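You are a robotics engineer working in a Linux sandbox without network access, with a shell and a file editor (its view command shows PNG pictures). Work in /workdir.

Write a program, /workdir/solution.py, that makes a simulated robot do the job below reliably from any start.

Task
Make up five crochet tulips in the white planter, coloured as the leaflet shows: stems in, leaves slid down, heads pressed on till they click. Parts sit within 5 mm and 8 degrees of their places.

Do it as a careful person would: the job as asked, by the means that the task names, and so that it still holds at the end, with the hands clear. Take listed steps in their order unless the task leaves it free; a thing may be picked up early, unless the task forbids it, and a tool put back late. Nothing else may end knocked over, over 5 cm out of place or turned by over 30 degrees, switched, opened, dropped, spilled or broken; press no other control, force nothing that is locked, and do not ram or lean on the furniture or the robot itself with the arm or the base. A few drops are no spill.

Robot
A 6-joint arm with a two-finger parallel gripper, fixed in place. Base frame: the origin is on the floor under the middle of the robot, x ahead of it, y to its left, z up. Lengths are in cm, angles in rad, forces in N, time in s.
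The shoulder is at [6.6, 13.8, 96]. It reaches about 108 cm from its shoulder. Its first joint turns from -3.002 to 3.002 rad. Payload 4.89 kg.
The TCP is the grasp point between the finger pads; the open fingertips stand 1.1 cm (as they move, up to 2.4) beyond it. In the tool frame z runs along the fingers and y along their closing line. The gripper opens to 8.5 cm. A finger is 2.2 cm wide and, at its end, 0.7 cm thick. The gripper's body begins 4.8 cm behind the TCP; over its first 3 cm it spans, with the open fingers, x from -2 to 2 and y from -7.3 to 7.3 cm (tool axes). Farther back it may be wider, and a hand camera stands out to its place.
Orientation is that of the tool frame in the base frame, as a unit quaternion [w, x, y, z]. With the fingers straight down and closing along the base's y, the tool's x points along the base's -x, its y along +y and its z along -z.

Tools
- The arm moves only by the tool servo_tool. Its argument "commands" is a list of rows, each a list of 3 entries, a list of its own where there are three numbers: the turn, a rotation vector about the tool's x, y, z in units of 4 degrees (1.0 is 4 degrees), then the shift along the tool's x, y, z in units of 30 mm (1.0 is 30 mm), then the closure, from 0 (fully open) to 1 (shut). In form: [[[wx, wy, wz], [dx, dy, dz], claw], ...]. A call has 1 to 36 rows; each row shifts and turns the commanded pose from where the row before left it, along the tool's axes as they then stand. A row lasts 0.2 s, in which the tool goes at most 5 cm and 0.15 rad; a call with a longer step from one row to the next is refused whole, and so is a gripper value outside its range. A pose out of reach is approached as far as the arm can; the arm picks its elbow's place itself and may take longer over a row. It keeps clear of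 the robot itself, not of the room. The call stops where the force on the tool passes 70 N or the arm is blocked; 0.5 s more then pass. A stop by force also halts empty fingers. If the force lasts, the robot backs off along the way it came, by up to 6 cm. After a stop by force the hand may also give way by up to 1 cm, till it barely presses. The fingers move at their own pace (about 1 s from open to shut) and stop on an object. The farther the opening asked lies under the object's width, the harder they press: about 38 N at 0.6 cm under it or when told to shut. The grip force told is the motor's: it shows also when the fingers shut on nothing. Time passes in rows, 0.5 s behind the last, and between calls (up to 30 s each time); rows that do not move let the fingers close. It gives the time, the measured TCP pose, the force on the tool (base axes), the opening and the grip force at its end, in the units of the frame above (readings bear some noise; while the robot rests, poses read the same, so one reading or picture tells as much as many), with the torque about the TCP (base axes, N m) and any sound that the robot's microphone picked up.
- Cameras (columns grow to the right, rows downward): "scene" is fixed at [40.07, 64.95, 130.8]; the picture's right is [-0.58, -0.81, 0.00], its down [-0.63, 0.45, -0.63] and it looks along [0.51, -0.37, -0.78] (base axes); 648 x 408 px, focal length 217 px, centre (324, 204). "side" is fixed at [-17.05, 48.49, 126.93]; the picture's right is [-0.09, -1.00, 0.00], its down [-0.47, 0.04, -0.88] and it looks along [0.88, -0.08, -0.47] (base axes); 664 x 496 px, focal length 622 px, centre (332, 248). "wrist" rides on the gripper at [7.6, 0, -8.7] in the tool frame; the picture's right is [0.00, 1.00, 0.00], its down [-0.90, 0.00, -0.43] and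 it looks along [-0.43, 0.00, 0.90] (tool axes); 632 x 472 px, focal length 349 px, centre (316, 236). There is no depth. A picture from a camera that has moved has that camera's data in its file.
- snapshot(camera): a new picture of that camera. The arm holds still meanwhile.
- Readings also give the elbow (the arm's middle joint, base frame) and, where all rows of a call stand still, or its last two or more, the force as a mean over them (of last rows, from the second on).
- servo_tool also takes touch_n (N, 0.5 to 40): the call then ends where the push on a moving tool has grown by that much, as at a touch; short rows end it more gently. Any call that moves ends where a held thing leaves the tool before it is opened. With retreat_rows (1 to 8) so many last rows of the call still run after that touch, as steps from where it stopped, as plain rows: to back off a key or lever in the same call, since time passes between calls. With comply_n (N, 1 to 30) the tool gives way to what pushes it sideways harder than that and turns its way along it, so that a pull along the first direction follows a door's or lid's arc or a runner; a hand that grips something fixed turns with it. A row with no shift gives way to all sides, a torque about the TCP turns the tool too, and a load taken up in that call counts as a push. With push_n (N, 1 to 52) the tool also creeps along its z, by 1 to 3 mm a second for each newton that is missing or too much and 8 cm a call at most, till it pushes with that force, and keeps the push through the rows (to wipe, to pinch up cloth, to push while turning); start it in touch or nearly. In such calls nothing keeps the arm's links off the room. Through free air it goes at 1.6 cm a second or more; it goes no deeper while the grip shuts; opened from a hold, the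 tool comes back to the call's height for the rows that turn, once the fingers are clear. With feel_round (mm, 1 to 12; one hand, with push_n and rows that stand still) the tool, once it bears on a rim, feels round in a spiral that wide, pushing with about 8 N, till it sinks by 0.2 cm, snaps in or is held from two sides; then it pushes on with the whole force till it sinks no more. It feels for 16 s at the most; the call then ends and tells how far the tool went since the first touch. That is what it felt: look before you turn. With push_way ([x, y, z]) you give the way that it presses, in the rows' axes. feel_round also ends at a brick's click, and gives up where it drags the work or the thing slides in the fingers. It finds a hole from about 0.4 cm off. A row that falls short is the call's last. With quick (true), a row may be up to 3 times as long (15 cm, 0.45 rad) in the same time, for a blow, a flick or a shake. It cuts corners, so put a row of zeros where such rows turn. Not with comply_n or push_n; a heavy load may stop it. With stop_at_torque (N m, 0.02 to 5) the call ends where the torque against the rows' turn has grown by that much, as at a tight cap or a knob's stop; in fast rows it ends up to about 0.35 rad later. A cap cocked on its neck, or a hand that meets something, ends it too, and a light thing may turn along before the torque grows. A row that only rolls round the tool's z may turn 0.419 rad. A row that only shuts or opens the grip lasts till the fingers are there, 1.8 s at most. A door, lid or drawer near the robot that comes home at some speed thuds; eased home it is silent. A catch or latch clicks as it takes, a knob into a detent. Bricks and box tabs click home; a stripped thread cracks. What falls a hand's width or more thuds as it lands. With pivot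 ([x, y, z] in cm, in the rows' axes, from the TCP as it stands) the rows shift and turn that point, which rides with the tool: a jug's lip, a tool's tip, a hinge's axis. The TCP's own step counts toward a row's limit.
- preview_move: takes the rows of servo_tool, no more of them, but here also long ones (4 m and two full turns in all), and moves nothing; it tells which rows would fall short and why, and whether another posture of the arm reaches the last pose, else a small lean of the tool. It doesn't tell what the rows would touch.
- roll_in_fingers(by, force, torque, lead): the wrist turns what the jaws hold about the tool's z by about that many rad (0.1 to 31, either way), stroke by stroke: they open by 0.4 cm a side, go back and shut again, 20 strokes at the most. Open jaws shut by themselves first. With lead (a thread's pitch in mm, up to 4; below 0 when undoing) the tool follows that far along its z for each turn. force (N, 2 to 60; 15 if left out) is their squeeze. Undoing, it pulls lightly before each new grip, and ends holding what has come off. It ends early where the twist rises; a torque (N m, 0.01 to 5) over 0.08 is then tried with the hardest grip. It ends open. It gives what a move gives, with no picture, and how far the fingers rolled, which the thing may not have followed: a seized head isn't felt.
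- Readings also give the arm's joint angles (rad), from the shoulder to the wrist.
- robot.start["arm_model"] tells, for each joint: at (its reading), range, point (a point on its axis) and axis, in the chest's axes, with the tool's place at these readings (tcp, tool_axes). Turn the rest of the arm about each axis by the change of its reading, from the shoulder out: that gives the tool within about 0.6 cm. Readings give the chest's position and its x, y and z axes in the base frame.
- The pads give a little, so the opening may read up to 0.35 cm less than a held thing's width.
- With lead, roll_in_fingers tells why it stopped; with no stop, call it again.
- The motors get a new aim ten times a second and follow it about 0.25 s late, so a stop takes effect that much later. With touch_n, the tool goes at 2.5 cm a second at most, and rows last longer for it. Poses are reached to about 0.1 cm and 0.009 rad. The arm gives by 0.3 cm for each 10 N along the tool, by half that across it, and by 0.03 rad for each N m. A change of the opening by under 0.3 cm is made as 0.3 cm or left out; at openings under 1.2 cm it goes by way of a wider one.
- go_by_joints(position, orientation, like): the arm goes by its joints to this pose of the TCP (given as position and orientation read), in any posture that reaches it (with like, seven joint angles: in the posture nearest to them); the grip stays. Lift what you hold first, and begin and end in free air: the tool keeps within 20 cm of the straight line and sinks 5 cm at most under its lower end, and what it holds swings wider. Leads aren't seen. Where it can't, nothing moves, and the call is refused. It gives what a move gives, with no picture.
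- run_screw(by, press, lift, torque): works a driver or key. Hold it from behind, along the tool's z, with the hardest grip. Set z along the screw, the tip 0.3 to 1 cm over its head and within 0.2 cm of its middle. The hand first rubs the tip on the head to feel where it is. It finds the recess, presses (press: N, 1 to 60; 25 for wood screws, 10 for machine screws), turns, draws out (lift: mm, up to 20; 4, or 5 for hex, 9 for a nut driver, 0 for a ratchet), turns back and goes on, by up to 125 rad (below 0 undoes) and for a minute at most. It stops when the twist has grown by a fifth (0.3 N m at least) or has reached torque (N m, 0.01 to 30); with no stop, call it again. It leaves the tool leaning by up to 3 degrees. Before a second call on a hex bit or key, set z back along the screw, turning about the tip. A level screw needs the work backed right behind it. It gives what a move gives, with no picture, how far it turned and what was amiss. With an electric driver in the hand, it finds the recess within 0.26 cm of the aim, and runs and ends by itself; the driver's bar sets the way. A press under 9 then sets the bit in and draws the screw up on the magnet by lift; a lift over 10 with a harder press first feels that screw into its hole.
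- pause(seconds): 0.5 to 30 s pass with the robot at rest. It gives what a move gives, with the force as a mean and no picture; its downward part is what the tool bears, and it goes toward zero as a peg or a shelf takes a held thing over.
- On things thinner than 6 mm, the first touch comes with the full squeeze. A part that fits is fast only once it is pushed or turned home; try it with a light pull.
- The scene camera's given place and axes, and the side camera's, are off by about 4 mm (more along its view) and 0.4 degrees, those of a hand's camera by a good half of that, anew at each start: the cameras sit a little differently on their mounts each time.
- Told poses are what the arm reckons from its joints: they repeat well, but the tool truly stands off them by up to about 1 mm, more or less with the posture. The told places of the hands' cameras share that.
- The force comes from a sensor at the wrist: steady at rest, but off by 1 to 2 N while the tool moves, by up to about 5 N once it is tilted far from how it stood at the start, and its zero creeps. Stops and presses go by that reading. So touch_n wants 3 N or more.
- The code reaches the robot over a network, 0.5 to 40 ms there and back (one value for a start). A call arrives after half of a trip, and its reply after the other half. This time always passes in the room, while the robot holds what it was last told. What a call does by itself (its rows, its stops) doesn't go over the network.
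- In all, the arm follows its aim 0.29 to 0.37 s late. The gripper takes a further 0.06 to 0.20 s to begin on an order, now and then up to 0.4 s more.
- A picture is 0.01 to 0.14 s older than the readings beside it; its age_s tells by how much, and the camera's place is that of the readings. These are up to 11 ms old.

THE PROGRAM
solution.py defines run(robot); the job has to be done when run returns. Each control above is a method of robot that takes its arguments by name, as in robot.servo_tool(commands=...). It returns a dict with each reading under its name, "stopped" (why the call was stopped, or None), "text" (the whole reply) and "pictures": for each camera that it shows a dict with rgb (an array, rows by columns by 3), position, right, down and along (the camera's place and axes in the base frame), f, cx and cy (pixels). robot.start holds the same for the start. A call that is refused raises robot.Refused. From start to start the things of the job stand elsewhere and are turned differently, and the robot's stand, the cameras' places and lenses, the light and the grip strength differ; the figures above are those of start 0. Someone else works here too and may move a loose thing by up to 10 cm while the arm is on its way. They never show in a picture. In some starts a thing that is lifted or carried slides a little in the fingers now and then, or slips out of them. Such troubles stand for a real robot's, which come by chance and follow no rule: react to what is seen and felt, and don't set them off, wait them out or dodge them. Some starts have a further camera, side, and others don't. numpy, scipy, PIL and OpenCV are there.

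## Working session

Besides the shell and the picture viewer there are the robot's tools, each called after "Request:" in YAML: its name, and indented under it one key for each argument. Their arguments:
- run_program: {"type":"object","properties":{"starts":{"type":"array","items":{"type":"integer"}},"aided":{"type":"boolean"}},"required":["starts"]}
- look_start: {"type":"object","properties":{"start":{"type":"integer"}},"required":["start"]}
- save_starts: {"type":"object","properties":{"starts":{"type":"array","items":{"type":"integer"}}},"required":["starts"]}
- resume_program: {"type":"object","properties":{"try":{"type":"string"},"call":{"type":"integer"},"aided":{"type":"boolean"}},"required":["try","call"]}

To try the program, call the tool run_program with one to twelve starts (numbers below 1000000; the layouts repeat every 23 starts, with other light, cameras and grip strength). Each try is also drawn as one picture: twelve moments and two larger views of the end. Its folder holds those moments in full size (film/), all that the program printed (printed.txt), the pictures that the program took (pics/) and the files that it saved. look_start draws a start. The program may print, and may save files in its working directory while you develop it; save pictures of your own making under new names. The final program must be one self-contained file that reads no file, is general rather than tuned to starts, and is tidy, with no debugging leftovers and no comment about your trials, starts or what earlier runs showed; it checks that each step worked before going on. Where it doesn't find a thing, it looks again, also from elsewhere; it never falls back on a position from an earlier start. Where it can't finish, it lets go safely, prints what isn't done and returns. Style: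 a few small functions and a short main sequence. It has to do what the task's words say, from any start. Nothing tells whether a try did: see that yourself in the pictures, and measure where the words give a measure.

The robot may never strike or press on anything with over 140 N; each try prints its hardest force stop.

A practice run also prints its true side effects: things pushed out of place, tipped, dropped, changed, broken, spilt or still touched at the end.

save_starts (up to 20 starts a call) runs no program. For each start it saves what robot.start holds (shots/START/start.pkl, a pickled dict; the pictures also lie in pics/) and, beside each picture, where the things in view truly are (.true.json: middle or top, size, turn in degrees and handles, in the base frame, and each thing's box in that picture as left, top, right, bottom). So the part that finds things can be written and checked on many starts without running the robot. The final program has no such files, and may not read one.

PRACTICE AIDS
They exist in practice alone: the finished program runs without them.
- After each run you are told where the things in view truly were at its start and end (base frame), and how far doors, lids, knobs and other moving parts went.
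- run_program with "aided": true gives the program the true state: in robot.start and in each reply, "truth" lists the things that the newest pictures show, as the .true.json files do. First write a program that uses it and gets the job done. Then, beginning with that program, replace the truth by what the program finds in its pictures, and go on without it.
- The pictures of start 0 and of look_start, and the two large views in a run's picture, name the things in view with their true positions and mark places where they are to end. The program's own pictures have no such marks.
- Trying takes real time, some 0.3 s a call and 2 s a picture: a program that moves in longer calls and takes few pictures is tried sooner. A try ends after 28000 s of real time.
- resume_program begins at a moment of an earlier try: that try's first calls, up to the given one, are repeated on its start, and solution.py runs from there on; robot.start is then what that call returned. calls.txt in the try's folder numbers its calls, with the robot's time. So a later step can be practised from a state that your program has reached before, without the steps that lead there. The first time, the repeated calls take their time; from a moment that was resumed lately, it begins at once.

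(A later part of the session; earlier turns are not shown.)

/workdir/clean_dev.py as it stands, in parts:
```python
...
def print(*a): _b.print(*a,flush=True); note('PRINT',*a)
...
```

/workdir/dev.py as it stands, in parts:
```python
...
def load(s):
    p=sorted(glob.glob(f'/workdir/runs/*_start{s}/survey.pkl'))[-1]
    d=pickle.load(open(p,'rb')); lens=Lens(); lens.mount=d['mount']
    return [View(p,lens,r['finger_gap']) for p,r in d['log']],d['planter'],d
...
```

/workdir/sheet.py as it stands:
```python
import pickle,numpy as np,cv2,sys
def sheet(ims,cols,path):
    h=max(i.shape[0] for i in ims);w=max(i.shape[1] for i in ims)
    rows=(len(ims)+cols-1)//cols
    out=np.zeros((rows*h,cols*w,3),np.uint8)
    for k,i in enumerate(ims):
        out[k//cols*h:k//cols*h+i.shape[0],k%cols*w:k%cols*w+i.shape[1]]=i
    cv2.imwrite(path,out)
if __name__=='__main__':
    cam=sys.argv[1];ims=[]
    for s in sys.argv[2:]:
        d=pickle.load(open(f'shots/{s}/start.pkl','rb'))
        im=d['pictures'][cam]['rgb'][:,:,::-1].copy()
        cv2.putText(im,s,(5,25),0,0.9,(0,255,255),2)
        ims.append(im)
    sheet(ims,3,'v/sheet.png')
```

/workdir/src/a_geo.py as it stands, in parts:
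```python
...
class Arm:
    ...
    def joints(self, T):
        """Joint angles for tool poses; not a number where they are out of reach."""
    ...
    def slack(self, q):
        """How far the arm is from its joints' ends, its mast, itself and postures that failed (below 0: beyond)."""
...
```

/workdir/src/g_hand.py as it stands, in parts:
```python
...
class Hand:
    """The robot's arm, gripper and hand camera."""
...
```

Request:
run_program:
  starts: [116,128,117,131,136,120,127,115,133,125,126,137]

```text
start 116: the program ran to its end; ended at 1029 s after 551 calls; force stops 0; side effects: none; picture: runs/023_start116/film.png
truly, at the start (base frame, cm): white planter middle [69.5, -60.5, 76.7], turned -90.0 degrees; tulip stem middle [65.6, -32.8, 81.5], turned 177.0 degrees; leaf pair middle [55.4, -62.2, 79.5], turned 2.0 degrees; tulip stem middle [65.3, -38.0, 81.5], turned 177.0 degrees; leaf pair middle [61.9, -71.0, 76.1], turned -51.0 degrees; tulip stem middle [70.8, -33.1, 81.5], turned 177.0 degrees; leaf pair middle [57.8, -84.1, 79.5], turned -74.0 degrees; tulip stem middle [70.5, -38.3, 81.5], turned 177.0 degrees; leaf pair middle [51.0, -83.3, 78.1], turned 140.0 degrees; tulip stem middle [75.8, -36.0, 81.5], turned 177.0 degrees; leaf pair middle [67.3, -83.4, 78.1], turned 56.0 degrees; pink tulip head middle [53.3, -26.8, 75.8], turned 163.0 degrees; yellow tulip head middle [62.6, -25.2, 75.8], turned 115.0 degrees; red tulip head middle [77.3, -58.1, 75.8], turned 7.0 degrees; yellow tulip head middle [56.6, -47.1, 77.2], turned 154.0 degrees; pink tulip head middle [51.4, -35.5, 75.8], turned 126.0 degrees
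truly, at the end (base frame, cm): white planter middle [69.5, -60.5, 76.7], turned -90.0 degrees; tulip stem middle [69.5, -65.6, 82.7], turned 128.0 degrees; leaf pair middle [69.5, -70.9, 83.3], turned -1.0 degrees; tulip stem middle [69.5, -70.9, 82.7], turned 70.0 degrees; leaf pair middle [69.5, -50.2, 83.3], turned -178.0 degrees; tulip stem middle [69.5, -60.5, 82.7], turned 96.0 degrees; leaf pair middle [69.5, -60.6, 83.3], turned -2.0 degrees; tulip stem middle [69.6, -50.1, 82.7], turned -166.0 degrees; leaf pair middle [69.5, -65.7, 83.3], turned 179.0 degrees; tulip stem middle [69.6, -55.4, 82.7], turned -169.0 degrees; leaf pair middle [69.6, -55.3, 83.3], turned -2.0 degrees; pink tulip head middle [69.5, -70.9, 91.1], turned -166.0 degrees; yellow tulip head middle [69.5, -65.6, 91.1], turned -161.0 degrees; red tulip head middle [69.5, -60.5, 91.1], turned -128.0 degrees; yellow tulip head middle [69.6, -55.4, 91.1], turned 126.0 degrees; pink tulip head middle [69.6, -50.1, 91.1], turned 127.0 degrees
Looking again: the part has slipped out of the fingers
Looking again: the part has slipped out of the fingers
Looking again: the part has slipped out of the fingers

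start 128: the program ran to its end; ended at 1099 s after 568 calls; force stops 0; side effects: none; picture: runs/023_start128/film.png
truly, at the start (base frame, cm): white planter middle [61.3, -69.6, 76.7], turned -91.0 degrees; tulip stem middle [58.0, -46.2, 81.5], turned 178.0 degrees; leaf pair middle [41.4, -59.2, 78.1], turned 93.0 degrees; tulip stem middle [57.9, -51.4, 81.5], turned 178.0 degrees; leaf pair middle [59.9, -87.0, 78.1], turned 170.0 degrees; tulip stem middle [63.2, -46.3, 81.5], turned 178.0 degrees; leaf pair middle [69.5, -67.2, 78.1], turned 100.0 degrees; tulip stem middle [63.1, -51.5, 81.5], turned 178.0 degrees; leaf pair middle [52.2, -72.1, 76.1], turned 20.0 degrees; tulip stem middle [68.4, -49.1, 81.5], turned 178.0 degrees; leaf pair middle [50.1, -80.0, 78.1], turned -115.0 degrees; pink tulip head middle [51.0, -32.2, 75.8], turned 12.0 degrees; yellow tulip head middle [42.0, -43.9, 75.8], turned -101.0 degrees; red tulip head middle [59.6, -31.5, 75.8], turned -128.0 degrees; yellow tulip head middle [44.3, -32.9, 75.8], turned 1.0 degrees; pink tulip head middle [47.5, -49.9, 77.2], turned -27.0 degrees
truly, at the end (base frame, cm): white planter middle [61.9, -69.6, 76.7], turned -89.0 degrees; tulip stem middle [61.8, -59.2, 82.7], turned -145.0 degrees; leaf pair middle [62.1, -79.9, 83.3], turned 0.0 degrees; tulip stem middle [62.1, -80.0, 82.7], turned 142.0 degrees; leaf pair middle [62.0, -74.8, 83.3], turned -178.0 degrees; tulip stem middle [61.8, -64.4, 82.7], turned -157.0 degrees; leaf pair middle [61.8, -64.3, 83.3], turned -179.0 degrees; tulip stem middle [61.9, -69.6, 82.7], turned 99.0 degrees; leaf pair middle [61.8, -59.1, 83.3], turned -179.0 degrees; tulip stem middle [62.0, -74.7, 82.7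], turned 84.0 degrees; leaf pair middle [62.0, -69.6, 83.3], turned -176.0 degrees; pink tulip head middle [62.1, -80.0, 91.1], turned 87.0 degrees; yellow tulip head middle [61.8, -64.4, 91.1], turned 163.0 degrees; red tulip head middle [62.0, -69.6, 91.1], turned 153.0 degrees; yellow tulip head middle [62.0, -74.7, 91.1], turned 175.0 degrees; pink tulip head middle [61.8, -59.2, 91.1], turned 149.0 degrees
Looking again: the planter or its stem is not where it was
Looking again: the leaf does not go in
Looking again: the leaf does not go in
Looking again: the part has slipped out of the fingers

start 117: the program ran to its end; ended at 1022 s after 516 calls; force stops 0; side effects: none; picture: runs/023_start117/film.png
truly, at the start (base frame, cm): white planter middle [49.5, -70.5, 76.7], turned -90.0 degrees; tulip stem middle [48.6, -46.2, 81.5], turned 178.0 degrees; leaf pair middle [34.6, -97.8, 78.1], turned 72.0 degrees; tulip stem middle [48.5, -51.4, 81.5], turned 178.0 degrees; leaf pair middle [57.5, -67.7, 78.1], turned 71.0 degrees; tulip stem middle [53.8, -46.3, 81.5], turned 178.0 degrees; leaf pair middle [37.4, -84.8, 79.5], turned 3.0 degrees; tulip stem middle [53.7, -51.5, 81.5], turned 178.0 degrees; leaf pair middle [41.8, -75.5, 78.1], turned 107.0 degrees; tulip stem middle [59.0, -49.1, 81.5], turned 178.0 degrees; leaf pair middle [51.7, -88.0, 78.1], turned -1.0 degrees; pink tulip head middle [31.1, -48.0, 75.8], turned 138.0 degrees; yellow tulip head middle [38.3, -61.9, 77.2], turned 11.0 degrees; red tulip head middle [34.7, -37.4, 75.8], turned -153.0 degrees; yellow tulip head middle [31.8, -56.6, 75.9], turned 178.0 degrees; pink tulip head middle [43.3, -39.8, 75.8], turned -21.0 degrees
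truly, at the end (base frame, cm): white planter middle [49.5, -70.5, 76.7], turned -90.0 degrees; tulip stem middle [49.5, -65.3, 82.7], turned 73.0 degrees; leaf pair middle [49.5, -70.4, 83.3], turned 0.0 degrees; tulip stem middle [49.5, -60.1, 82.7], turned -138.0 degrees; leaf pair middle [49.4, -60.1, 83.3], turned -179.0 degrees; tulip stem middle [49.5, -70.5, 82.7], turned 141.0 degrees; leaf pair middle [49.5, -80.8, 83.3], turned -1.0 degrees; tulip stem middle [49.5, -75.7, 82.7], turned 99.0 degrees; leaf pair middle [49.5, -65.2, 83.3], turned -178.0 degrees; tulip stem middle [49.5, -80.8, 82.7], turned 155.0 degrees; leaf pair middle [49.5, -75.6, 83.3], turned 0.0 degrees; pink tulip head middle [49.5, -60.1, 91.1], turned 123.0 degrees; yellow tulip head middle [49.5, -75.7, 91.1], turned 96.0 degrees; red tulip head middle [49.5, -70.5, 91.1], turned 138.0 degrees; yellow tulip head middle [49.5, -65.3, 91.1], turned 147.0 degrees; pink tulip head middle [49.5, -80.8, 91.1], turned -26.0 degrees
Looking again: the part has slipped out of the fingers
Looking again: the part has slipped out of the fingers
Looking again: the fingers missed the head

start 131: the program ran to its end; ended at 0 s after 0 calls; force stops 0; side effects: none; picture: runs/023_start131/film.png
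truly, at the start (base frame, cm): white planter middle [53.9, -58.2, 76.7], turned 90.0 degrees; tulip stem middle [51.1, -33.2, 81.5], turned 179.0 degrees; leaf pair middle [46.9, -69.2, 76.6], turned 98.0 degrees; tulip stem middle [51.0, -38.4, 81.5], turned 179.0 degrees; leaf pair middle [62.8, -57.4, 78.1], turned -9.0 degrees; tulip stem middle [56.3, -33.3, 81.5], turned 179.0 degrees; leaf pair middle [41.8, -85.3, 76.1], turned -68.0 degrees; tulip stem middle [56.2, -38.5, 81.5], turned 179.0 degrees; leaf pair middle [36.5, -72.4, 78.1], turned -168.0 degrees; tulip stem middle [61.5, -36.0, 81.5], turned 179.0 degrees; leaf pair middle [52.7, -78.3, 78.1], turned -139.0 degrees; pink tulip head middle [46.2, -22.9, 75.8], turned 75.0 degrees; yellow tulip head middle [40.4, -49.5, 77.2], turned -38.0 degrees; red tulip head middle [53.9, -22.3, 75.8], turned -176.0 degrees; yellow tulip head middle [37.8, -43.2, 75.9], turned -161.0 degrees; pink tulip head middle [39.9, -21.4, 75.8], turned -131.0 degrees
truly, at the end (base frame, cm): white planter middle [53.9, -58.2, 76.7], turned 90.0 degrees; tulip stem middle [51.1, -33.2, 81.5], turned 179.0 degrees; leaf pair middle [46.9, -69.2, 76.6], turned 98.0 degrees; tulip stem middle [51.0, -38.4, 81.5], turned 179.0 degrees; leaf pair middle [62.8, -57.4, 78.1], turned -9.0 degrees; tulip stem middle [56.3, -33.3, 81.5], turned 179.0 degrees; leaf pair middle [41.8, -85.3, 76.1], turned -68.0 degrees; tulip stem middle [56.2, -38.5, 81.5], turned 179.0 degrees; leaf pair middle [36.5, -72.4, 78.1], turned -168.0 degrees; tulip stem middle [61.5, -36.0, 81.5], turned 179.0 degrees; leaf pair middle [52.7, -78.3, 78.1], turned -139.0 degrees; pink tulip head middle [46.2, -22.9, 75.8], turned 75.0 degrees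; yellow tulip head middle [40.4, -49.5, 77.2], turned -38.0 degrees; red tulip head middle [53.9, -22.3, 75.8], turned -176.0 degrees; yellow tulip head middle [37.8, -43.2, 75.9], turned -161.0 degrees; pink tulip head middle [39.9, -21.4, 75.8], turned -131.0 degrees
Nothing is done: the planter is not to be found

start 136: the program ran to its end; ended at 0 s after 0 calls; force stops 0; side effects: none; picture: runs/023_start136/film.png
truly, at the start (base frame, cm): white planter middle [22.8, -71.3, 76.7], turned -134.0 degrees; tulip stem middle [39.0, -54.3, 81.5], turned 144.0 degrees; leaf pair middle [35.3, -73.6, 78.1], turned 31.0 degrees; tulip stem middle [35.9, -58.5, 81.5], turned 144.0 degrees; leaf pair middle [23.4, -84.6, 78.1], turned -134.0 degrees; tulip stem middle [43.2, -57.4, 81.5], turned 144.0 degrees; leaf pair middle [7.8, -85.9, 78.1], turned 44.0 degrees; tulip stem middle [40.1, -61.6, 81.5], turned 144.0 degrees; leaf pair middle [-0.3, -74.4, 78.1], turned -6.0 degrees; tulip stem middle [45.9, -62.5, 81.5], turned 144.0 degrees; leaf pair middle [-8.5, -80.8, 78.1], turned 73.0 degrees; pink tulip head middle [14.9, -58.9, 75.8], turned -175.0 degrees; yellow tulip head middle [32.5, -81.6, 75.8], turned -83.0 degrees; red tulip head middle [47.1, -49.1, 75.8], turned -116.0 degrees; yellow tulip head middle [43.0, -44.0, 75.8], turned 94.0 degrees; pink tulip head middle [27.5, -43.7, 75.8], turned -77.0 degrees
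truly, at the end (base frame, cm): white planter middle [22.8, -71.3, 76.7], turned -134.0 degrees; tulip stem middle [39.0, -54.3, 81.5], turned 144.0 degrees; leaf pair middle [35.3, -73.6, 78.1], turned 31.0 degrees; tulip stem middle [35.9, -58.5, 81.5], turned 144.0 degrees; leaf pair middle [23.4, -84.6, 78.1], turned -134.0 degrees; tulip stem middle [43.2, -57.4, 81.5], turned 144.0 degrees; leaf pair middle [7.8, -85.9, 78.1], turned 44.0 degrees; tulip stem middle [40.1, -61.6, 81.5], turned 144.0 degrees; leaf pair middle [-0.3, -74.4, 78.1], turned -6.0 degrees; tulip stem middle [45.9, -62.5, 81.5], turned 144.0 degrees; leaf pair middle [-8.5, -80.8, 78.1], turned 73.0 degrees; pink tulip head middle [14.9, -58.9, 75.8], turned -175.0 degrees; yellow tulip head middle [32.5, -81.6, 75.8], turned -83.0 degrees; red tulip head middle [47.1, -49.1, 75.8], turned -116.0 degrees; yellow tulip head middle [43.0, -44.0, 75.8], turned 94.0 degrees; pink tulip head middle [27.5, -43.7, 75.8], turned -77.0 degrees
Nothing is done: the planter is not to be found

start 120: the program ran to its end; ended at 853 s after 438 calls; force stops 0; side effects: none; picture: runs/023_start120/film.png
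truly, at the start (base frame, cm): white planter middle [63.9, -70.2, 76.7], turned -66.0 degrees; tulip stem middle [59.4, -46.5, 81.5], turned -176.0 degrees; leaf pair middle [47.6, -75.0, 79.5], turned -8.0 degrees; tulip stem middle [59.8, -51.6, 81.5], turned -176.0 degrees; leaf pair middle [40.3, -78.5, 76.0], turned 171.0 degrees; tulip stem middle [64.6, -46.1, 81.5], turned -176.0 degrees; leaf pair middle [47.0, -88.2, 79.5], turned -9.0 degrees; tulip stem middle [65.0, -51.3, 81.5], turned -176.0 degrees; leaf pair middle [42.1, -97.0, 79.5], turned -28.0 degrees; tulip stem middle [70.0, -48.3, 81.5], turned -176.0 degrees; leaf pair middle [58.2, -91.9, 78.1], turned 120.0 degrees; pink tulip head middle [57.1, -35.1, 75.8], turned -171.0 degrees; yellow tulip head middle [48.3, -32.8, 75.8], turned 126.0 degrees; red tulip head middle [43.1, -33.8, 75.8], turned 17.0 degrees; yellow tulip head middle [42.9, -51.1, 75.8], turned -134.0 degrees; pink tulip head middle [42.8, -59.5, 75.8], turned -34.0 degrees
truly, at the end (base frame, cm): white planter middle [63.9, -70.2, 76.7], turned -66.0 degrees; tulip stem middle [59.8, -60.7, 82.7], turned 159.0 degrees; leaf pair middle [68.1, -79.7, 83.3], turned 24.0 degrees; tulip stem middle [68.0, -79.7, 82.7], turned 67.0 degrees; leaf pair middle [66.0, -75.0, 83.3], turned -156.0 degrees; tulip stem middle [64.0, -70.2, 82.7], turned 123.0 degrees; leaf pair middle [63.9, -70.2, 83.3], turned 21.0 degrees; tulip stem middle [66.0, -74.9, 82.7], turned 100.0 degrees; leaf pair middle [61.8, -65.4, 83.3], turned 24.0 degrees; tulip stem middle [61.8, -65.5, 82.7], turned 159.0 degrees; leaf pair middle [59.8, -60.7, 83.3], turned -154.0 degrees; pink tulip head middle [59.8, -60.8, 91.1], turned 108.0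 degrees; yellow tulip head middle [66.0, -74.9, 91.1], turned 25.0 degrees; red tulip head middle [64.0, -70.2, 91.1], turned 147.0 degrees; yellow tulip head middle [61.8, -65.5, 91.1], turned 146.0 degrees; pink tulip head middle [68.0, -79.7, 91.1], turned 103.0 degrees
Looking again: the fingers missed the head

start 127: the program ran to its end; ended at 878 s after 493 calls; force stops 0; side effects: none; picture: runs/023_start127/film.png
truly, at the start (base frame, cm): white planter middle [49.3, -71.5, 76.7], turned -93.0 degrees; tulip stem middle [47.5, -46.6, 81.5], turned 172.0 degrees; leaf pair middle [36.1, -73.2, 79.5], turned 0.0 degrees; tulip stem middle [46.8, -51.8, 81.5], turned 172.0 degrees; leaf pair middle [36.2, -78.4, 79.5], turned 0.0 degrees; tulip stem middle [52.7, -47.3, 81.5], turned 172.0 degrees; leaf pair middle [50.1, -89.3, 78.1], turned 167.0 degrees; tulip stem middle [52.0, -52.5, 81.5], turned 172.0 degrees; leaf pair middle [31.4, -85.3, 78.1], turned 43.0 degrees; tulip stem middle [57.5, -50.6, 81.5], turned 172.0 degrees; leaf pair middle [40.0, -96.8, 78.1], turned -131.0 degrees; pink tulip head middle [38.2, -39.0, 75.8], turned 152.0 degrees; yellow tulip head middle [47.6, -38.8, 75.8], turned -157.0 degrees; red tulip head middle [31.4, -58.2, 75.8], turned 87.0 degrees; yellow tulip head middle [58.3, -62.5, 75.8], turned 101.0 degrees; pink tulip head middle [38.6, -47.2, 77.2], turned 117.0 degrees
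truly, at the end (base frame, cm): white planter middle [49.3, -71.5, 76.7], turned -93.0 degrees; tulip stem middle [49.5, -66.3, 82.7], turned 163.0 degrees; leaf pair middle [49.0, -76.8, 83.3], turned 176.0 degrees; tulip stem middle [49.9, -61.1, 82.7], turned -153.0 degrees; leaf pair middle [49.3, -71.5, 83.3], turned -4.0 degrees; tulip stem middle [49.3, -71.5, 82.7], turned -167.0 degrees; leaf pair middle [49.9, -61.2, 83.3], turned 175.0 degrees; tulip stem middle [49.0, -76.8, 82.7], turned 104.0 degrees; leaf pair middle [48.8, -81.9, 83.3], turned -3.0 degrees; tulip stem middle [48.8, -81.8, 82.7], turned 124.0 degrees; leaf pair middle [49.5, -66.4, 83.3], turned -4.0 degrees; pink tulip head middle [49.9, -61.1, 91.1], turned 170.0 degrees; yellow tulip head middle [49.0, -76.8, 91.1], turned -156.0 degrees; red tulip head middle [49.2, -71.4, 91.1], turned 145.0 degrees; yellow tulip head middle [49.5, -66.3, 91.1], turned 162.0 degrees; pink tulip head middle [48.7, -81.8, 91.1], turned -167.0 degrees
Looking again: the fingers missed the head

start 115: the program ran to its end; ended at 876 s after 456 calls; force stops 0; side effects: none; picture: runs/023_start115/film.png
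truly, at the start (base frame, cm): white planter middle [67.2, 45.3, 76.7], turned -45.0 degrees; tulip stem middle [47.3, 61.4, 81.5], turned -135.0 degrees; leaf pair middle [72.3, 49.5, 78.1], turned -50.0 degrees; tulip stem middle [51.0, 57.7, 81.5], turned -135.0 degrees; leaf pair middle [60.0, 32.1, 79.5], turned -178.0 degrees; tulip stem middle [51.0, 65.1, 81.5], turned -135.0 degrees; leaf pair middle [80.9, 33.8, 78.1], turned -128.0 degrees; tulip stem middle [54.7, 61.4, 81.5], turned -135.0 degrees; leaf pair middle [83.4, 26.9, 78.1], turned -31.0 degrees; tulip stem middle [56.6, 66.9, 81.5], turned -135.0 degrees; leaf pair middle [80.8, 21.7, 78.1], turned 131.0 degrees; pink tulip head middle [36.7, 60.5, 75.8], turned 78.0 degrees; yellow tulip head middle [55.9, 48.1, 75.8], turned 13.0 degrees; red tulip head middle [45.3, 68.7, 75.8], turned 129.0 degrees; yellow tulip head middle [37.8, 49.9, 75.8], turned -100.0 degrees; pink tulip head middle [43.6, 43.1, 75.8], turned 62.0 degrees
truly, at the end (base frame, cm): white planter middle [67.2, 45.2, 76.7], turned -45.0 degrees; tulip stem middle [63.5, 48.9, 82.7], turned -152.0 degrees; leaf pair middle [59.8, 52.6, 83.3], turned -135.0 degrees; tulip stem middle [59.8, 52.6, 82.7], turned -142.0 degrees; leaf pair middle [74.5, 37.9, 83.3], turned -134.0 degrees; tulip stem middle [67.1, 45.3, 82.7], turned -152.0 degrees; leaf pair middle [63.4, 48.9, 83.3], turned -134.0 degrees; tulip stem middle [70.8, 41.6, 82.7], turned -151.0 degrees; leaf pair middle [67.1, 45.3, 83.3], turned -135.0 degrees; tulip stem middle [74.5, 37.9, 82.7], turned -161.0 degrees; leaf pair middle [70.8, 41.7, 83.3], turned -133.0 degrees; pink tulip head middle [59.7, 52.6, 91.1], turned -122.0 degrees; yellow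 tulip head middle [70.8, 41.6, 91.1], turned 101.0 degrees; red tulip head middle [67.1, 45.3, 91.1], turned -142.0 degrees; yellow tulip head middle [63.4, 48.9, 91.1], turned 147.0 degrees; pink tulip head middle [74.5, 37.9, 91.1], turned -62.0 degrees
Looking again: the fingers missed the head

start 133: the program ran to its end; ended at 809 s after 455 calls; force stops 0; side effects: none; picture: runs/023_start133/film.png
truly, at the start (base frame, cm): white planter middle [64.5, -60.5, 76.7], turned -90.0 degrees; tulip stem middle [61.4, -36.3, 81.5], turned 178.0 degrees; leaf pair middle [44.5, -63.3, 78.1], turned 65.0 degrees; tulip stem middle [61.2, -41.5, 81.5], turned 178.0 degrees; leaf pair middle [63.0, -80.7, 78.1], turned -162.0 degrees; tulip stem middle [66.6, -36.5, 81.5], turned 178.0 degrees; leaf pair middle [59.9, -77.8, 76.1], turned 81.0 degrees; tulip stem middle [66.4, -41.7, 81.5], turned 178.0 degrees; leaf pair middle [70.6, -59.7, 78.1], turned 90.0 degrees; tulip stem middle [71.7, -39.3, 81.5], turned 178.0 degrees; leaf pair middle [48.1, -80.7, 78.1], turned 30.0 degrees; pink tulip head middle [63.6, -26.9, 75.8], turned 165.0 degrees; yellow tulip head middle [52.5, -54.6, 77.8], turned -180.0 degrees; red tulip head middle [56.8, -41.6, 75.8], turned 10.0 degrees; yellow tulip head middle [54.5, -28.2, 75.8], turned 109.0 degrees; pink tulip head middle [46.5, -49.2, 75.8], turned 59.0 degrees
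truly, at the end (base frame, cm): white planter middle [64.5, -60.1, 76.7], turned -90.0 degrees; tulip stem middle [64.5, -65.3, 82.7], turned 95.0 degrees; leaf pair middle [64.6, -70.5, 83.3], turned 1.0 degrees; tulip stem middle [64.5, -60.2, 82.7], turned -159.0 degrees; leaf pair middle [64.5, -55.0, 83.3], turned 179.0 degrees; tulip stem middle [64.5, -54.9, 82.7], turned 179.0 degrees; leaf pair middle [64.5, -49.8, 83.3], turned 2.0 degrees; tulip stem middle [64.5, -49.7, 82.7], turned -170.0 degrees; leaf pair middle [64.5, -60.1, 83.3], turned 180.0 degrees; tulip stem middle [64.6, -70.6, 82.7], turned 93.0 degrees; leaf pair middle [64.4, -65.3, 83.3], turned 0.0 degrees; pink tulip head middle [64.5, -49.7, 91.1], turned 132.0 degrees; yellow tulip head middle [64.5, -65.3, 91.1], turned -5.0 degrees; red tulip head middle [64.5, -60.2, 91.1], turned 68.0 degrees; yellow tulip head middle [64.5, -55.0, 91.1], turned 139.0 degrees; pink tulip head middle [64.5, -70.7, 91.1], turned 92.0 degrees

start 125: the program ran to its end; ended at 796 s after 410 calls; force stops 0; side effects: none; picture: runs/023_start125/film.png
truly, at the start (base frame, cm): white planter middle [58.6, -55.8, 76.7], turned -89.0 degrees; tulip stem middle [59.2, -31.1, 81.5], turned 175.0 degrees; leaf pair middle [43.1, -49.9, 75.8], turned -2.0 degrees; tulip stem middle [58.7, -36.3, 81.5], turned 175.0 degrees; leaf pair middle [48.4, -83.4, 78.1], turned 179.0 degrees; tulip stem middle [64.4, -31.6, 81.5], turned 175.0 degrees; leaf pair middle [66.3, -58.6, 78.1], turned 80.0 degrees; tulip stem middle [63.9, -36.8, 81.5], turned 175.0 degrees; leaf pair middle [45.2, -63.7, 79.5], turned -44.0 degrees; tulip stem middle [69.3, -34.6, 81.5], turned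 175.0 degrees; leaf pair middle [55.4, -74.5, 78.1], turned -21.0 degrees; pink tulip head middle [41.0, -31.4, 75.8], turned -24.0 degrees; yellow tulip head middle [59.4, -23.9, 75.8], turned 177.0 degrees; red tulip head middle [43.6, -20.0, 75.8], turned -148.0 degrees; yellow tulip head middle [49.4, -41.7, 77.2], turned 145.0 degrees; pink tulip head middle [69.4, -49.6, 75.8], turned -35.0 degrees
truly, at the end (base frame, cm): white planter middle [58.6, -55.8, 76.7], turned -89.0 degrees; tulip stem middle [58.5, -50.6, 82.7], turned 175.0 degrees; leaf pair middle [58.4, -45.4, 83.3], turned -177.0 degrees; tulip stem middle [58.5, -45.4, 82.7], turned -161.0 degrees; leaf pair middle [58.6, -61.0, 83.3], turned 179.0 degrees; tulip stem middle [58.7, -61.0, 82.7], turned 175.0 degrees; leaf pair middle [58.5, -50.7, 83.3], turned -180.0 degrees; tulip stem middle [58.6, -55.8, 82.7], turned -161.0 degrees; leaf pair middle [58.6, -55.7, 83.3], turned -178.0 degrees; tulip stem middle [58.7, -66.2, 82.7], turned 153.0 degrees; leaf pair middle [58.7, -66.2, 83.3], turned 179.0 degrees; pink tulip head middle [58.7, -66.2, 91.1], turned -145.0 degrees; yellow tulip head middle [58.6, -61.0, 91.1], turned -155.0 degrees; red tulip head middle [58.6, -55.8, 91.1], turned 155.0 degrees; yellow tulip head middle [58.5, -50.7, 91.1], turned 148.0 degrees; pink tulip head middle [58.5, -45.4, 91.1], turned 117.0 degrees

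start 126: the program ran to its end; ended at 883 s after 497 calls; force stops 0; side effects: none; picture: runs/023_start126/film.png
truly, at the start (base frame, cm): white planter middle [50.1, -58.6, 76.7], turned -91.0 degrees; tulip stem middle [45.7, -31.7, 81.5], turned 176.0 degrees; leaf pair middle [31.5, -34.8, 78.1], turned 99.0 degrees; tulip stem middle [45.4, -36.9, 81.5], turned 176.0 degrees; leaf pair middle [57.4, -58.1, 78.1], turned -100.0 degrees; tulip stem middle [50.9, -32.1, 81.5], turned 176.0 degrees; leaf pair middle [31.1, -48.2, 78.1], turned -82.0 degrees; tulip stem middle [50.6, -37.3, 81.5], turned 176.0 degrees; leaf pair middle [35.4, -76.1, 79.5], turned -5.0 degrees; tulip stem middle [55.9, -35.1, 81.5], turned 176.0 degrees; leaf pair middle [40.4, -66.1, 78.1], turned -112.0 degrees; pink tulip head middle [35.9, -27.2, 77.2], turned 136.0 degrees; yellow tulip head middle [48.3, -76.5, 75.8], turned -155.0 degrees; red tulip head middle [42.7, -24.9, 75.8], turned 87.0 degrees; yellow tulip head middle [44.7, -51.2, 75.8], turned -16.0 degrees; pink tulip head middle [37.5, -44.4, 77.8], turned 180.0 degrees
truly, at the end (base frame, cm): white planter middle [50.1, -58.6, 76.7], turned -91.0 degrees; tulip stem middle [50.3, -53.3, 82.7], turned 170.0 degrees; leaf pair middle [50.1, -58.6, 83.3], turned 180.0 degrees; tulip stem middle [50.4, -48.2, 82.7], turned -126.0 degrees; leaf pair middle [50.4, -48.2, 83.3], turned -2.0 degrees; tulip stem middle [50.0, -63.8, 82.7], turned 169.0 degrees; leaf pair middle [50.2, -53.3, 83.3], turned -2.0 degrees; tulip stem middle [50.2, -58.6, 82.7], turned -160.0 degrees; leaf pair middle [49.9, -63.7, 83.3], turned 178.0 degrees; tulip stem middle [50.0, -69.0, 82.7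], turned 152.0 degrees; leaf pair middle [50.0, -68.9, 83.3], turned -3.0 degrees; pink tulip head middle [50.4, -48.2, 91.1], turned 127.0 degrees; yellow tulip head middle [50.3, -53.3, 91.1], turned 132.0 degrees; red tulip head middle [50.2, -58.6, 91.1], turned 140.0 degrees; yellow tulip head middle [50.0, -63.7, 91.1], turned 31.0 degrees; pink tulip head middle [50.0, -69.0, 91.1], turned 45.0 degrees

start 137: the program ran to its end; ended at 900 s after 478 calls; force stops 0; side effects: none; picture: runs/023_start137/film.png
truly, at the start (base frame, cm): white planter middle [69.5, -60.5, 76.7], turned -90.0 degrees; tulip stem middle [65.8, -35.9, 81.5], turned -180.0 degrees; leaf pair middle [59.9, -87.3, 78.1], turned 171.0 degrees; tulip stem middle [65.8, -41.1, 81.5], turned -180.0 degrees; leaf pair middle [63.2, -58.1, 78.1], turned -88.0 degrees; tulip stem middle [71.0, -35.9, 81.5], turned -180.0 degrees; leaf pair middle [69.2, -83.6, 78.1], turned -162.0 degrees; tulip stem middle [71.0, -41.1, 81.5], turned 180.0 degrees; leaf pair middle [50.4, -77.4, 75.2], turned -82.0 degrees; tulip stem middle [76.2, -38.5, 81.5], turned -180.0 degrees; leaf pair middle [57.5, -83.2, 79.5], turned 0.0 degrees; pink tulip head middle [66.0, -25.8, 75.8], turned 22.0 degrees; yellow tulip head middle [50.7, -51.9, 75.8], turned 130.0 degrees; red tulip head middle [76.2, -29.3, 75.8], turned 124.0 degrees; yellow tulip head middle [77.2, -57.0, 75.8], turned -80.0 degrees; pink tulip head middle [78.8, -49.1, 75.8], turned 11.0 degrees
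truly, at the end (base frame, cm): white planter middle [69.6, -60.4, 76.7], turned -90.0 degrees; tulip stem middle [69.6, -55.3, 82.7], turned 178.0 degrees; leaf pair middle [69.5, -55.3, 83.3], turned -179.0 degrees; tulip stem middle [69.6, -50.0, 82.7], turned -153.0 degrees; leaf pair middle [69.5, -65.6, 83.3], turned -178.0 degrees; tulip stem middle [69.6, -60.4, 82.7], turned 156.0 degrees; leaf pair middle [69.6, -60.4, 83.3], turned 0.0 degrees; tulip stem middle [69.6, -65.6, 82.7], turned 105.0 degrees; leaf pair middle [69.6, -49.9, 83.3], turned 1.0 degrees; tulip stem middle [69.6, -70.8, 82.7], turned -75.0 degrees; leaf pair middle [69.6, -70.9, 83.3], turned -2.0 degrees; pink tulip head middle [69.6, -70.9, 91.1], turned 178.0 degrees; yellow tulip head middle [69.6, -55.3, 91.1], turned -6.0 degrees; red tulip head middle [69.6, -60.4, 91.1], turned 150.0 degrees; yellow tulip head middle [69.6, -65.6, 91.1], turned -170.0 degrees; pink tulip head middle [69.6, -50.0, 91.1], turned 116.0 degrees
```

Request:
save_starts:
  starts: [131,136,200,201,202,203,204,205,206,207,208,209,210,211,212,213,214,215,216,217]

```text
shots/131: start.pkl, pics/000_scene.true.json, pics/000_wrist.true.json, pics/000_side.true.json
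shots/136: start.pkl, pics/000_scene.true.json, pics/000_wrist.true.json, pics/000_side.true.json
shots/200: start.pkl, pics/000_scene.true.json, pics/000_wrist.true.json, pics/000_side.true.json
shots/201: start.pkl, pics/000_scene.true.json, pics/000_wrist.true.json, pics/000_side.true.json
shots/202: start.pkl, pics/000_scene.true.json, pics/000_wrist.true.json, pics/000_side.true.json
shots/203: start.pkl, pics/000_scene.true.json, pics/000_wrist.true.json, pics/000_side.true.json
shots/204: start.pkl, pics/000_scene.true.json, pics/000_wrist.true.json, pics/000_side.true.json
shots/205: start.pkl, pics/000_scene.true.json, pics/000_wrist.true.json, pics/000_side.true.json
shots/206: start.pkl, pics/000_scene.true.json, pics/000_wrist.true.json, pics/000_side.true.json
shots/207: start.pkl, pics/000_scene.true.json, pics/000_wrist.true.json, pics/000_side.true.json
shots/208: start.pkl, pics/000_scene.true.json, pics/000_wrist.true.json, pics/000_side.true.json
shots/209: start.pkl, pics/000_scene.true.json, pics/000_wrist.true.json, pics/000_side.true.json
shots/210: start.pkl, pics/000_scene.true.json, pics/000_wrist.true.json, pics/000_side.true.json
shots/211: start.pkl, pics/000_scene.true.json, pics/000_wrist.true.json, pics/000_side.true.json
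shots/212: start.pkl, pics/000_scene.true.json, pics/000_wrist.true.json, pics/000_side.true.json
shots/213: start.pkl, pics/000_scene.true.json, pics/000_wrist.true.json, pics/000_side.true.json
shots/214: start.pkl, pics/000_scene.true.json, pics/000_wrist.true.json, pics/000_side.true.json
shots/215: start.pkl, pics/000_scene.true.json, pics/000_wrist.true.json, pics/000_side.true.json
shots/216: start.pkl, pics/000_scene.true.json, pics/000_wrist.true.json, pics/000_side.true.json
shots/217: start.pkl, pics/000_scene.true.json, pics/000_wrist.true.json, pics/000_side.true.json
```

```bash
cd /workdir && export OMP_NUM_THREADS=1 OPENBLAS_NUM_THREADS=1 && cat > t12.py <<'E'
from dev import *
import os
class R: pass
for s in sorted(map(int,os.listdir('shots'))):
    st=pickle.load(open(f'shots/{s}/start.pkl','rb')); r=R(); r.start=st; h=Hand(r); a=h.planner.arm
    q=a.joints(h.pose); tq=np.array(st['joint angles'])
    if s>25 or s in (16,21): print(s,np.round(st['position'],1),np.round(st['chest position'],1),tq[[0,1,3,4,5,6]],'mine',q,'slack %.2f'%a.slack(q),np.round(st['chest axes'][0],2))
E
python t12.py
```

```text
16 [ 18.5 -51.1 109. ] [-0.  0. 96.] [-1.59  0.05  1.66  1.7   1.57 -1.59] mine [-1.59  0.05  1.66  1.7   1.57 -1.59] slack 0.13 [1. 0. 0.]
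21 [ 34.7 -28.9 107.3] [-0. -0. 96.] [-1.12 -0.25  1.96  1.72  1.57 -1.13] mine [-1.12 -0.25  1.96  1.72  1.57 -1.12] slack 0.15 [1. 0. 0.]
131 [  2.6 -50.5 108.6] [ 0. -0. 96.] [-1.91  0.    1.72  1.72  1.57 -1.91] mine [-1.91  0.    1.72  1.72  1.57 -1.91] slack -0.06 [1. 0. 0.]
136 [  2.3 -48.3 100.3] [ 0.  0. 96.] [-1.93 -0.    1.94  1.94  1.57 -1.93] mine [-1.93 -0.    1.94  1.94  1.57 -1.93] slack -0.06 [1. 0. 0.]
200 [  5.  -55.8 105.9] [ 0. -0. 96.] [-1.83  0.14  1.64  1.77  1.57 -1.83] mine [-1.83  0.14  1.64  1.78  1.57 -1.83] slack -0.01 [1. 0. 0.]
201 [ 28.6 -42.7 107.4] [-0.  0. 96.] [-1.36 -0.05  1.8   1.75  1.57 -1.36] mine [-1.37 -0.05  1.8   1.75  1.57 -1.37] slack 0.16 [1. 0. 0.]
202 [ 34.9 -48.7 105.5] [ 0.  0. 96.] [-1.28  0.16  1.62  1.78  1.57 -1.27] mine [-1.28  0.16  1.63  1.78  1.57 -1.27] slack 0.15 [1. 0. 0.]
203 [ 16.7 -53.1 109. ] [ 0.  0. 96.] [-1.62  0.09  1.61  1.7   1.57 -1.62] mine [-1.62  0.09  1.61  1.7   1.57 -1.62] slack 0.11 [1. 0. 0.]
204 [  9.3 -60.5 100.4] [-0. -0. 96.] [-1.74  0.28  1.61  1.89  1.57 -1.74] mine [-1.74  0.28  1.6   1.88  1.57 -1.74] slack 0.04 [1. 0. 0.]
205 [ 13.6 -45.1 107.8] [-0. -0. 96.] [-1.7  -0.12  1.85  1.73  1.57 -1.7 ] mine [-1.7  -0.12  1.85  1.73  1.57 -1.7 ] slack 0.06 [1. 0. 0.]
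206 [ 50.  -38.2 104.7] [-0. -0. 96.] [-0.95  0.2   1.59  1.8   1.57 -0.95] mine [-0.95  0.2   1.59  1.79  1.57 -0.95] slack 0.15 [1. 0. 0.]
207 [ 58.5  -2.4 103.4] [ 0. -0. 96.] [-0.3   0.07  1.78  1.85  1.57 -0.3 ] mine [-0.3   0.07  1.78  1.85  1.57 -0.3 ] slack 0.18 [1. 0. 0.]
208 [ 57.2   2.7 107.7] [-0.  0. 96.] [-0.21  0.02  1.72  1.74  1.57 -0.21] mine [-0.21  0.02  1.72  1.74  1.57 -0.21] slack 0.19 [ 1. -0.  0.]
209 [ 37.1 -44.9 106.8] [-0.  0. 96.] [-1.21  0.1   1.65  1.76  1.57 -1.21] mine [-1.21  0.11  1.65  1.76  1.57 -1.21] slack 0.15 [1. 0. 0.]
210 [ 25.6 -36.3 103.1] [ 0.  0. 96.] [-1.41 -0.21  2.04  1.84  1.57 -1.41] mine [-1.41 -0.21  2.04  1.84  1.57 -1.41] slack 0.16 [1. 0. 0.]
211 [ 16.   46.7 110.5] [-0.  0. 96.] [ 1.07 -0.07  1.74  1.67  1.57  1.07] mine [ 1.08 -0.08  1.74  1.67  1.57  1.08] slack 0.26 [1. 0. 0.]
212 [ 33.8 -32.1 100.2] [-0. -0. 96.] [-1.18 -0.15  2.08  1.92  1.57 -1.18] mine [-1.18 -0.15  2.08  1.92  1.57 -1.18] slack 0.14 [1. 0. 0.]
213 [ 44.2 -16.5 105. ] [ 0.  0. 96.] [-0.74 -0.21  2.    1.78  1.57 -0.74] mine [-0.74 -0.21  2.    1.78  1.57 -0.74] slack 0.15 [1. 0. 0.]
214 [ 45.  -10.1 103.1] [-0.  0. 96.] [-0.59 -0.23  2.06  1.83  1.57 -0.59] mine [-0.59 -0.23  2.07  1.83  1.57 -0.59] slack 0.16 [1. 0. 0.]
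215 [ 12.8 -56.1 108.1] [-0. -0. 96.] [-1.69  0.14  1.57  1.72  1.57 -1.69] mine [-1.69  0.14  1.57  1.72  1.57 -1.69] slack 0.07 [1. 0. 0.]
216 [ 51.3 -23.1 105.3] [-0. -0. 96.] [-0.74  0.02  1.78  1.81  1.57 -0.74] mine [-0.74  0.02  1.78  1.81  1.57 -0.74] slack 0.15 [ 1. -0.  0.]
217 [ 34.7 -54.2 106.2] [ 0. -0. 96.] [-1.3   0.27  1.47  1.74  1.57 -1.3 ] mine [-1.3   0.27  1.47  1.74  1.57 -1.3 ] slack 0.16 [1. 0. 0.]
```

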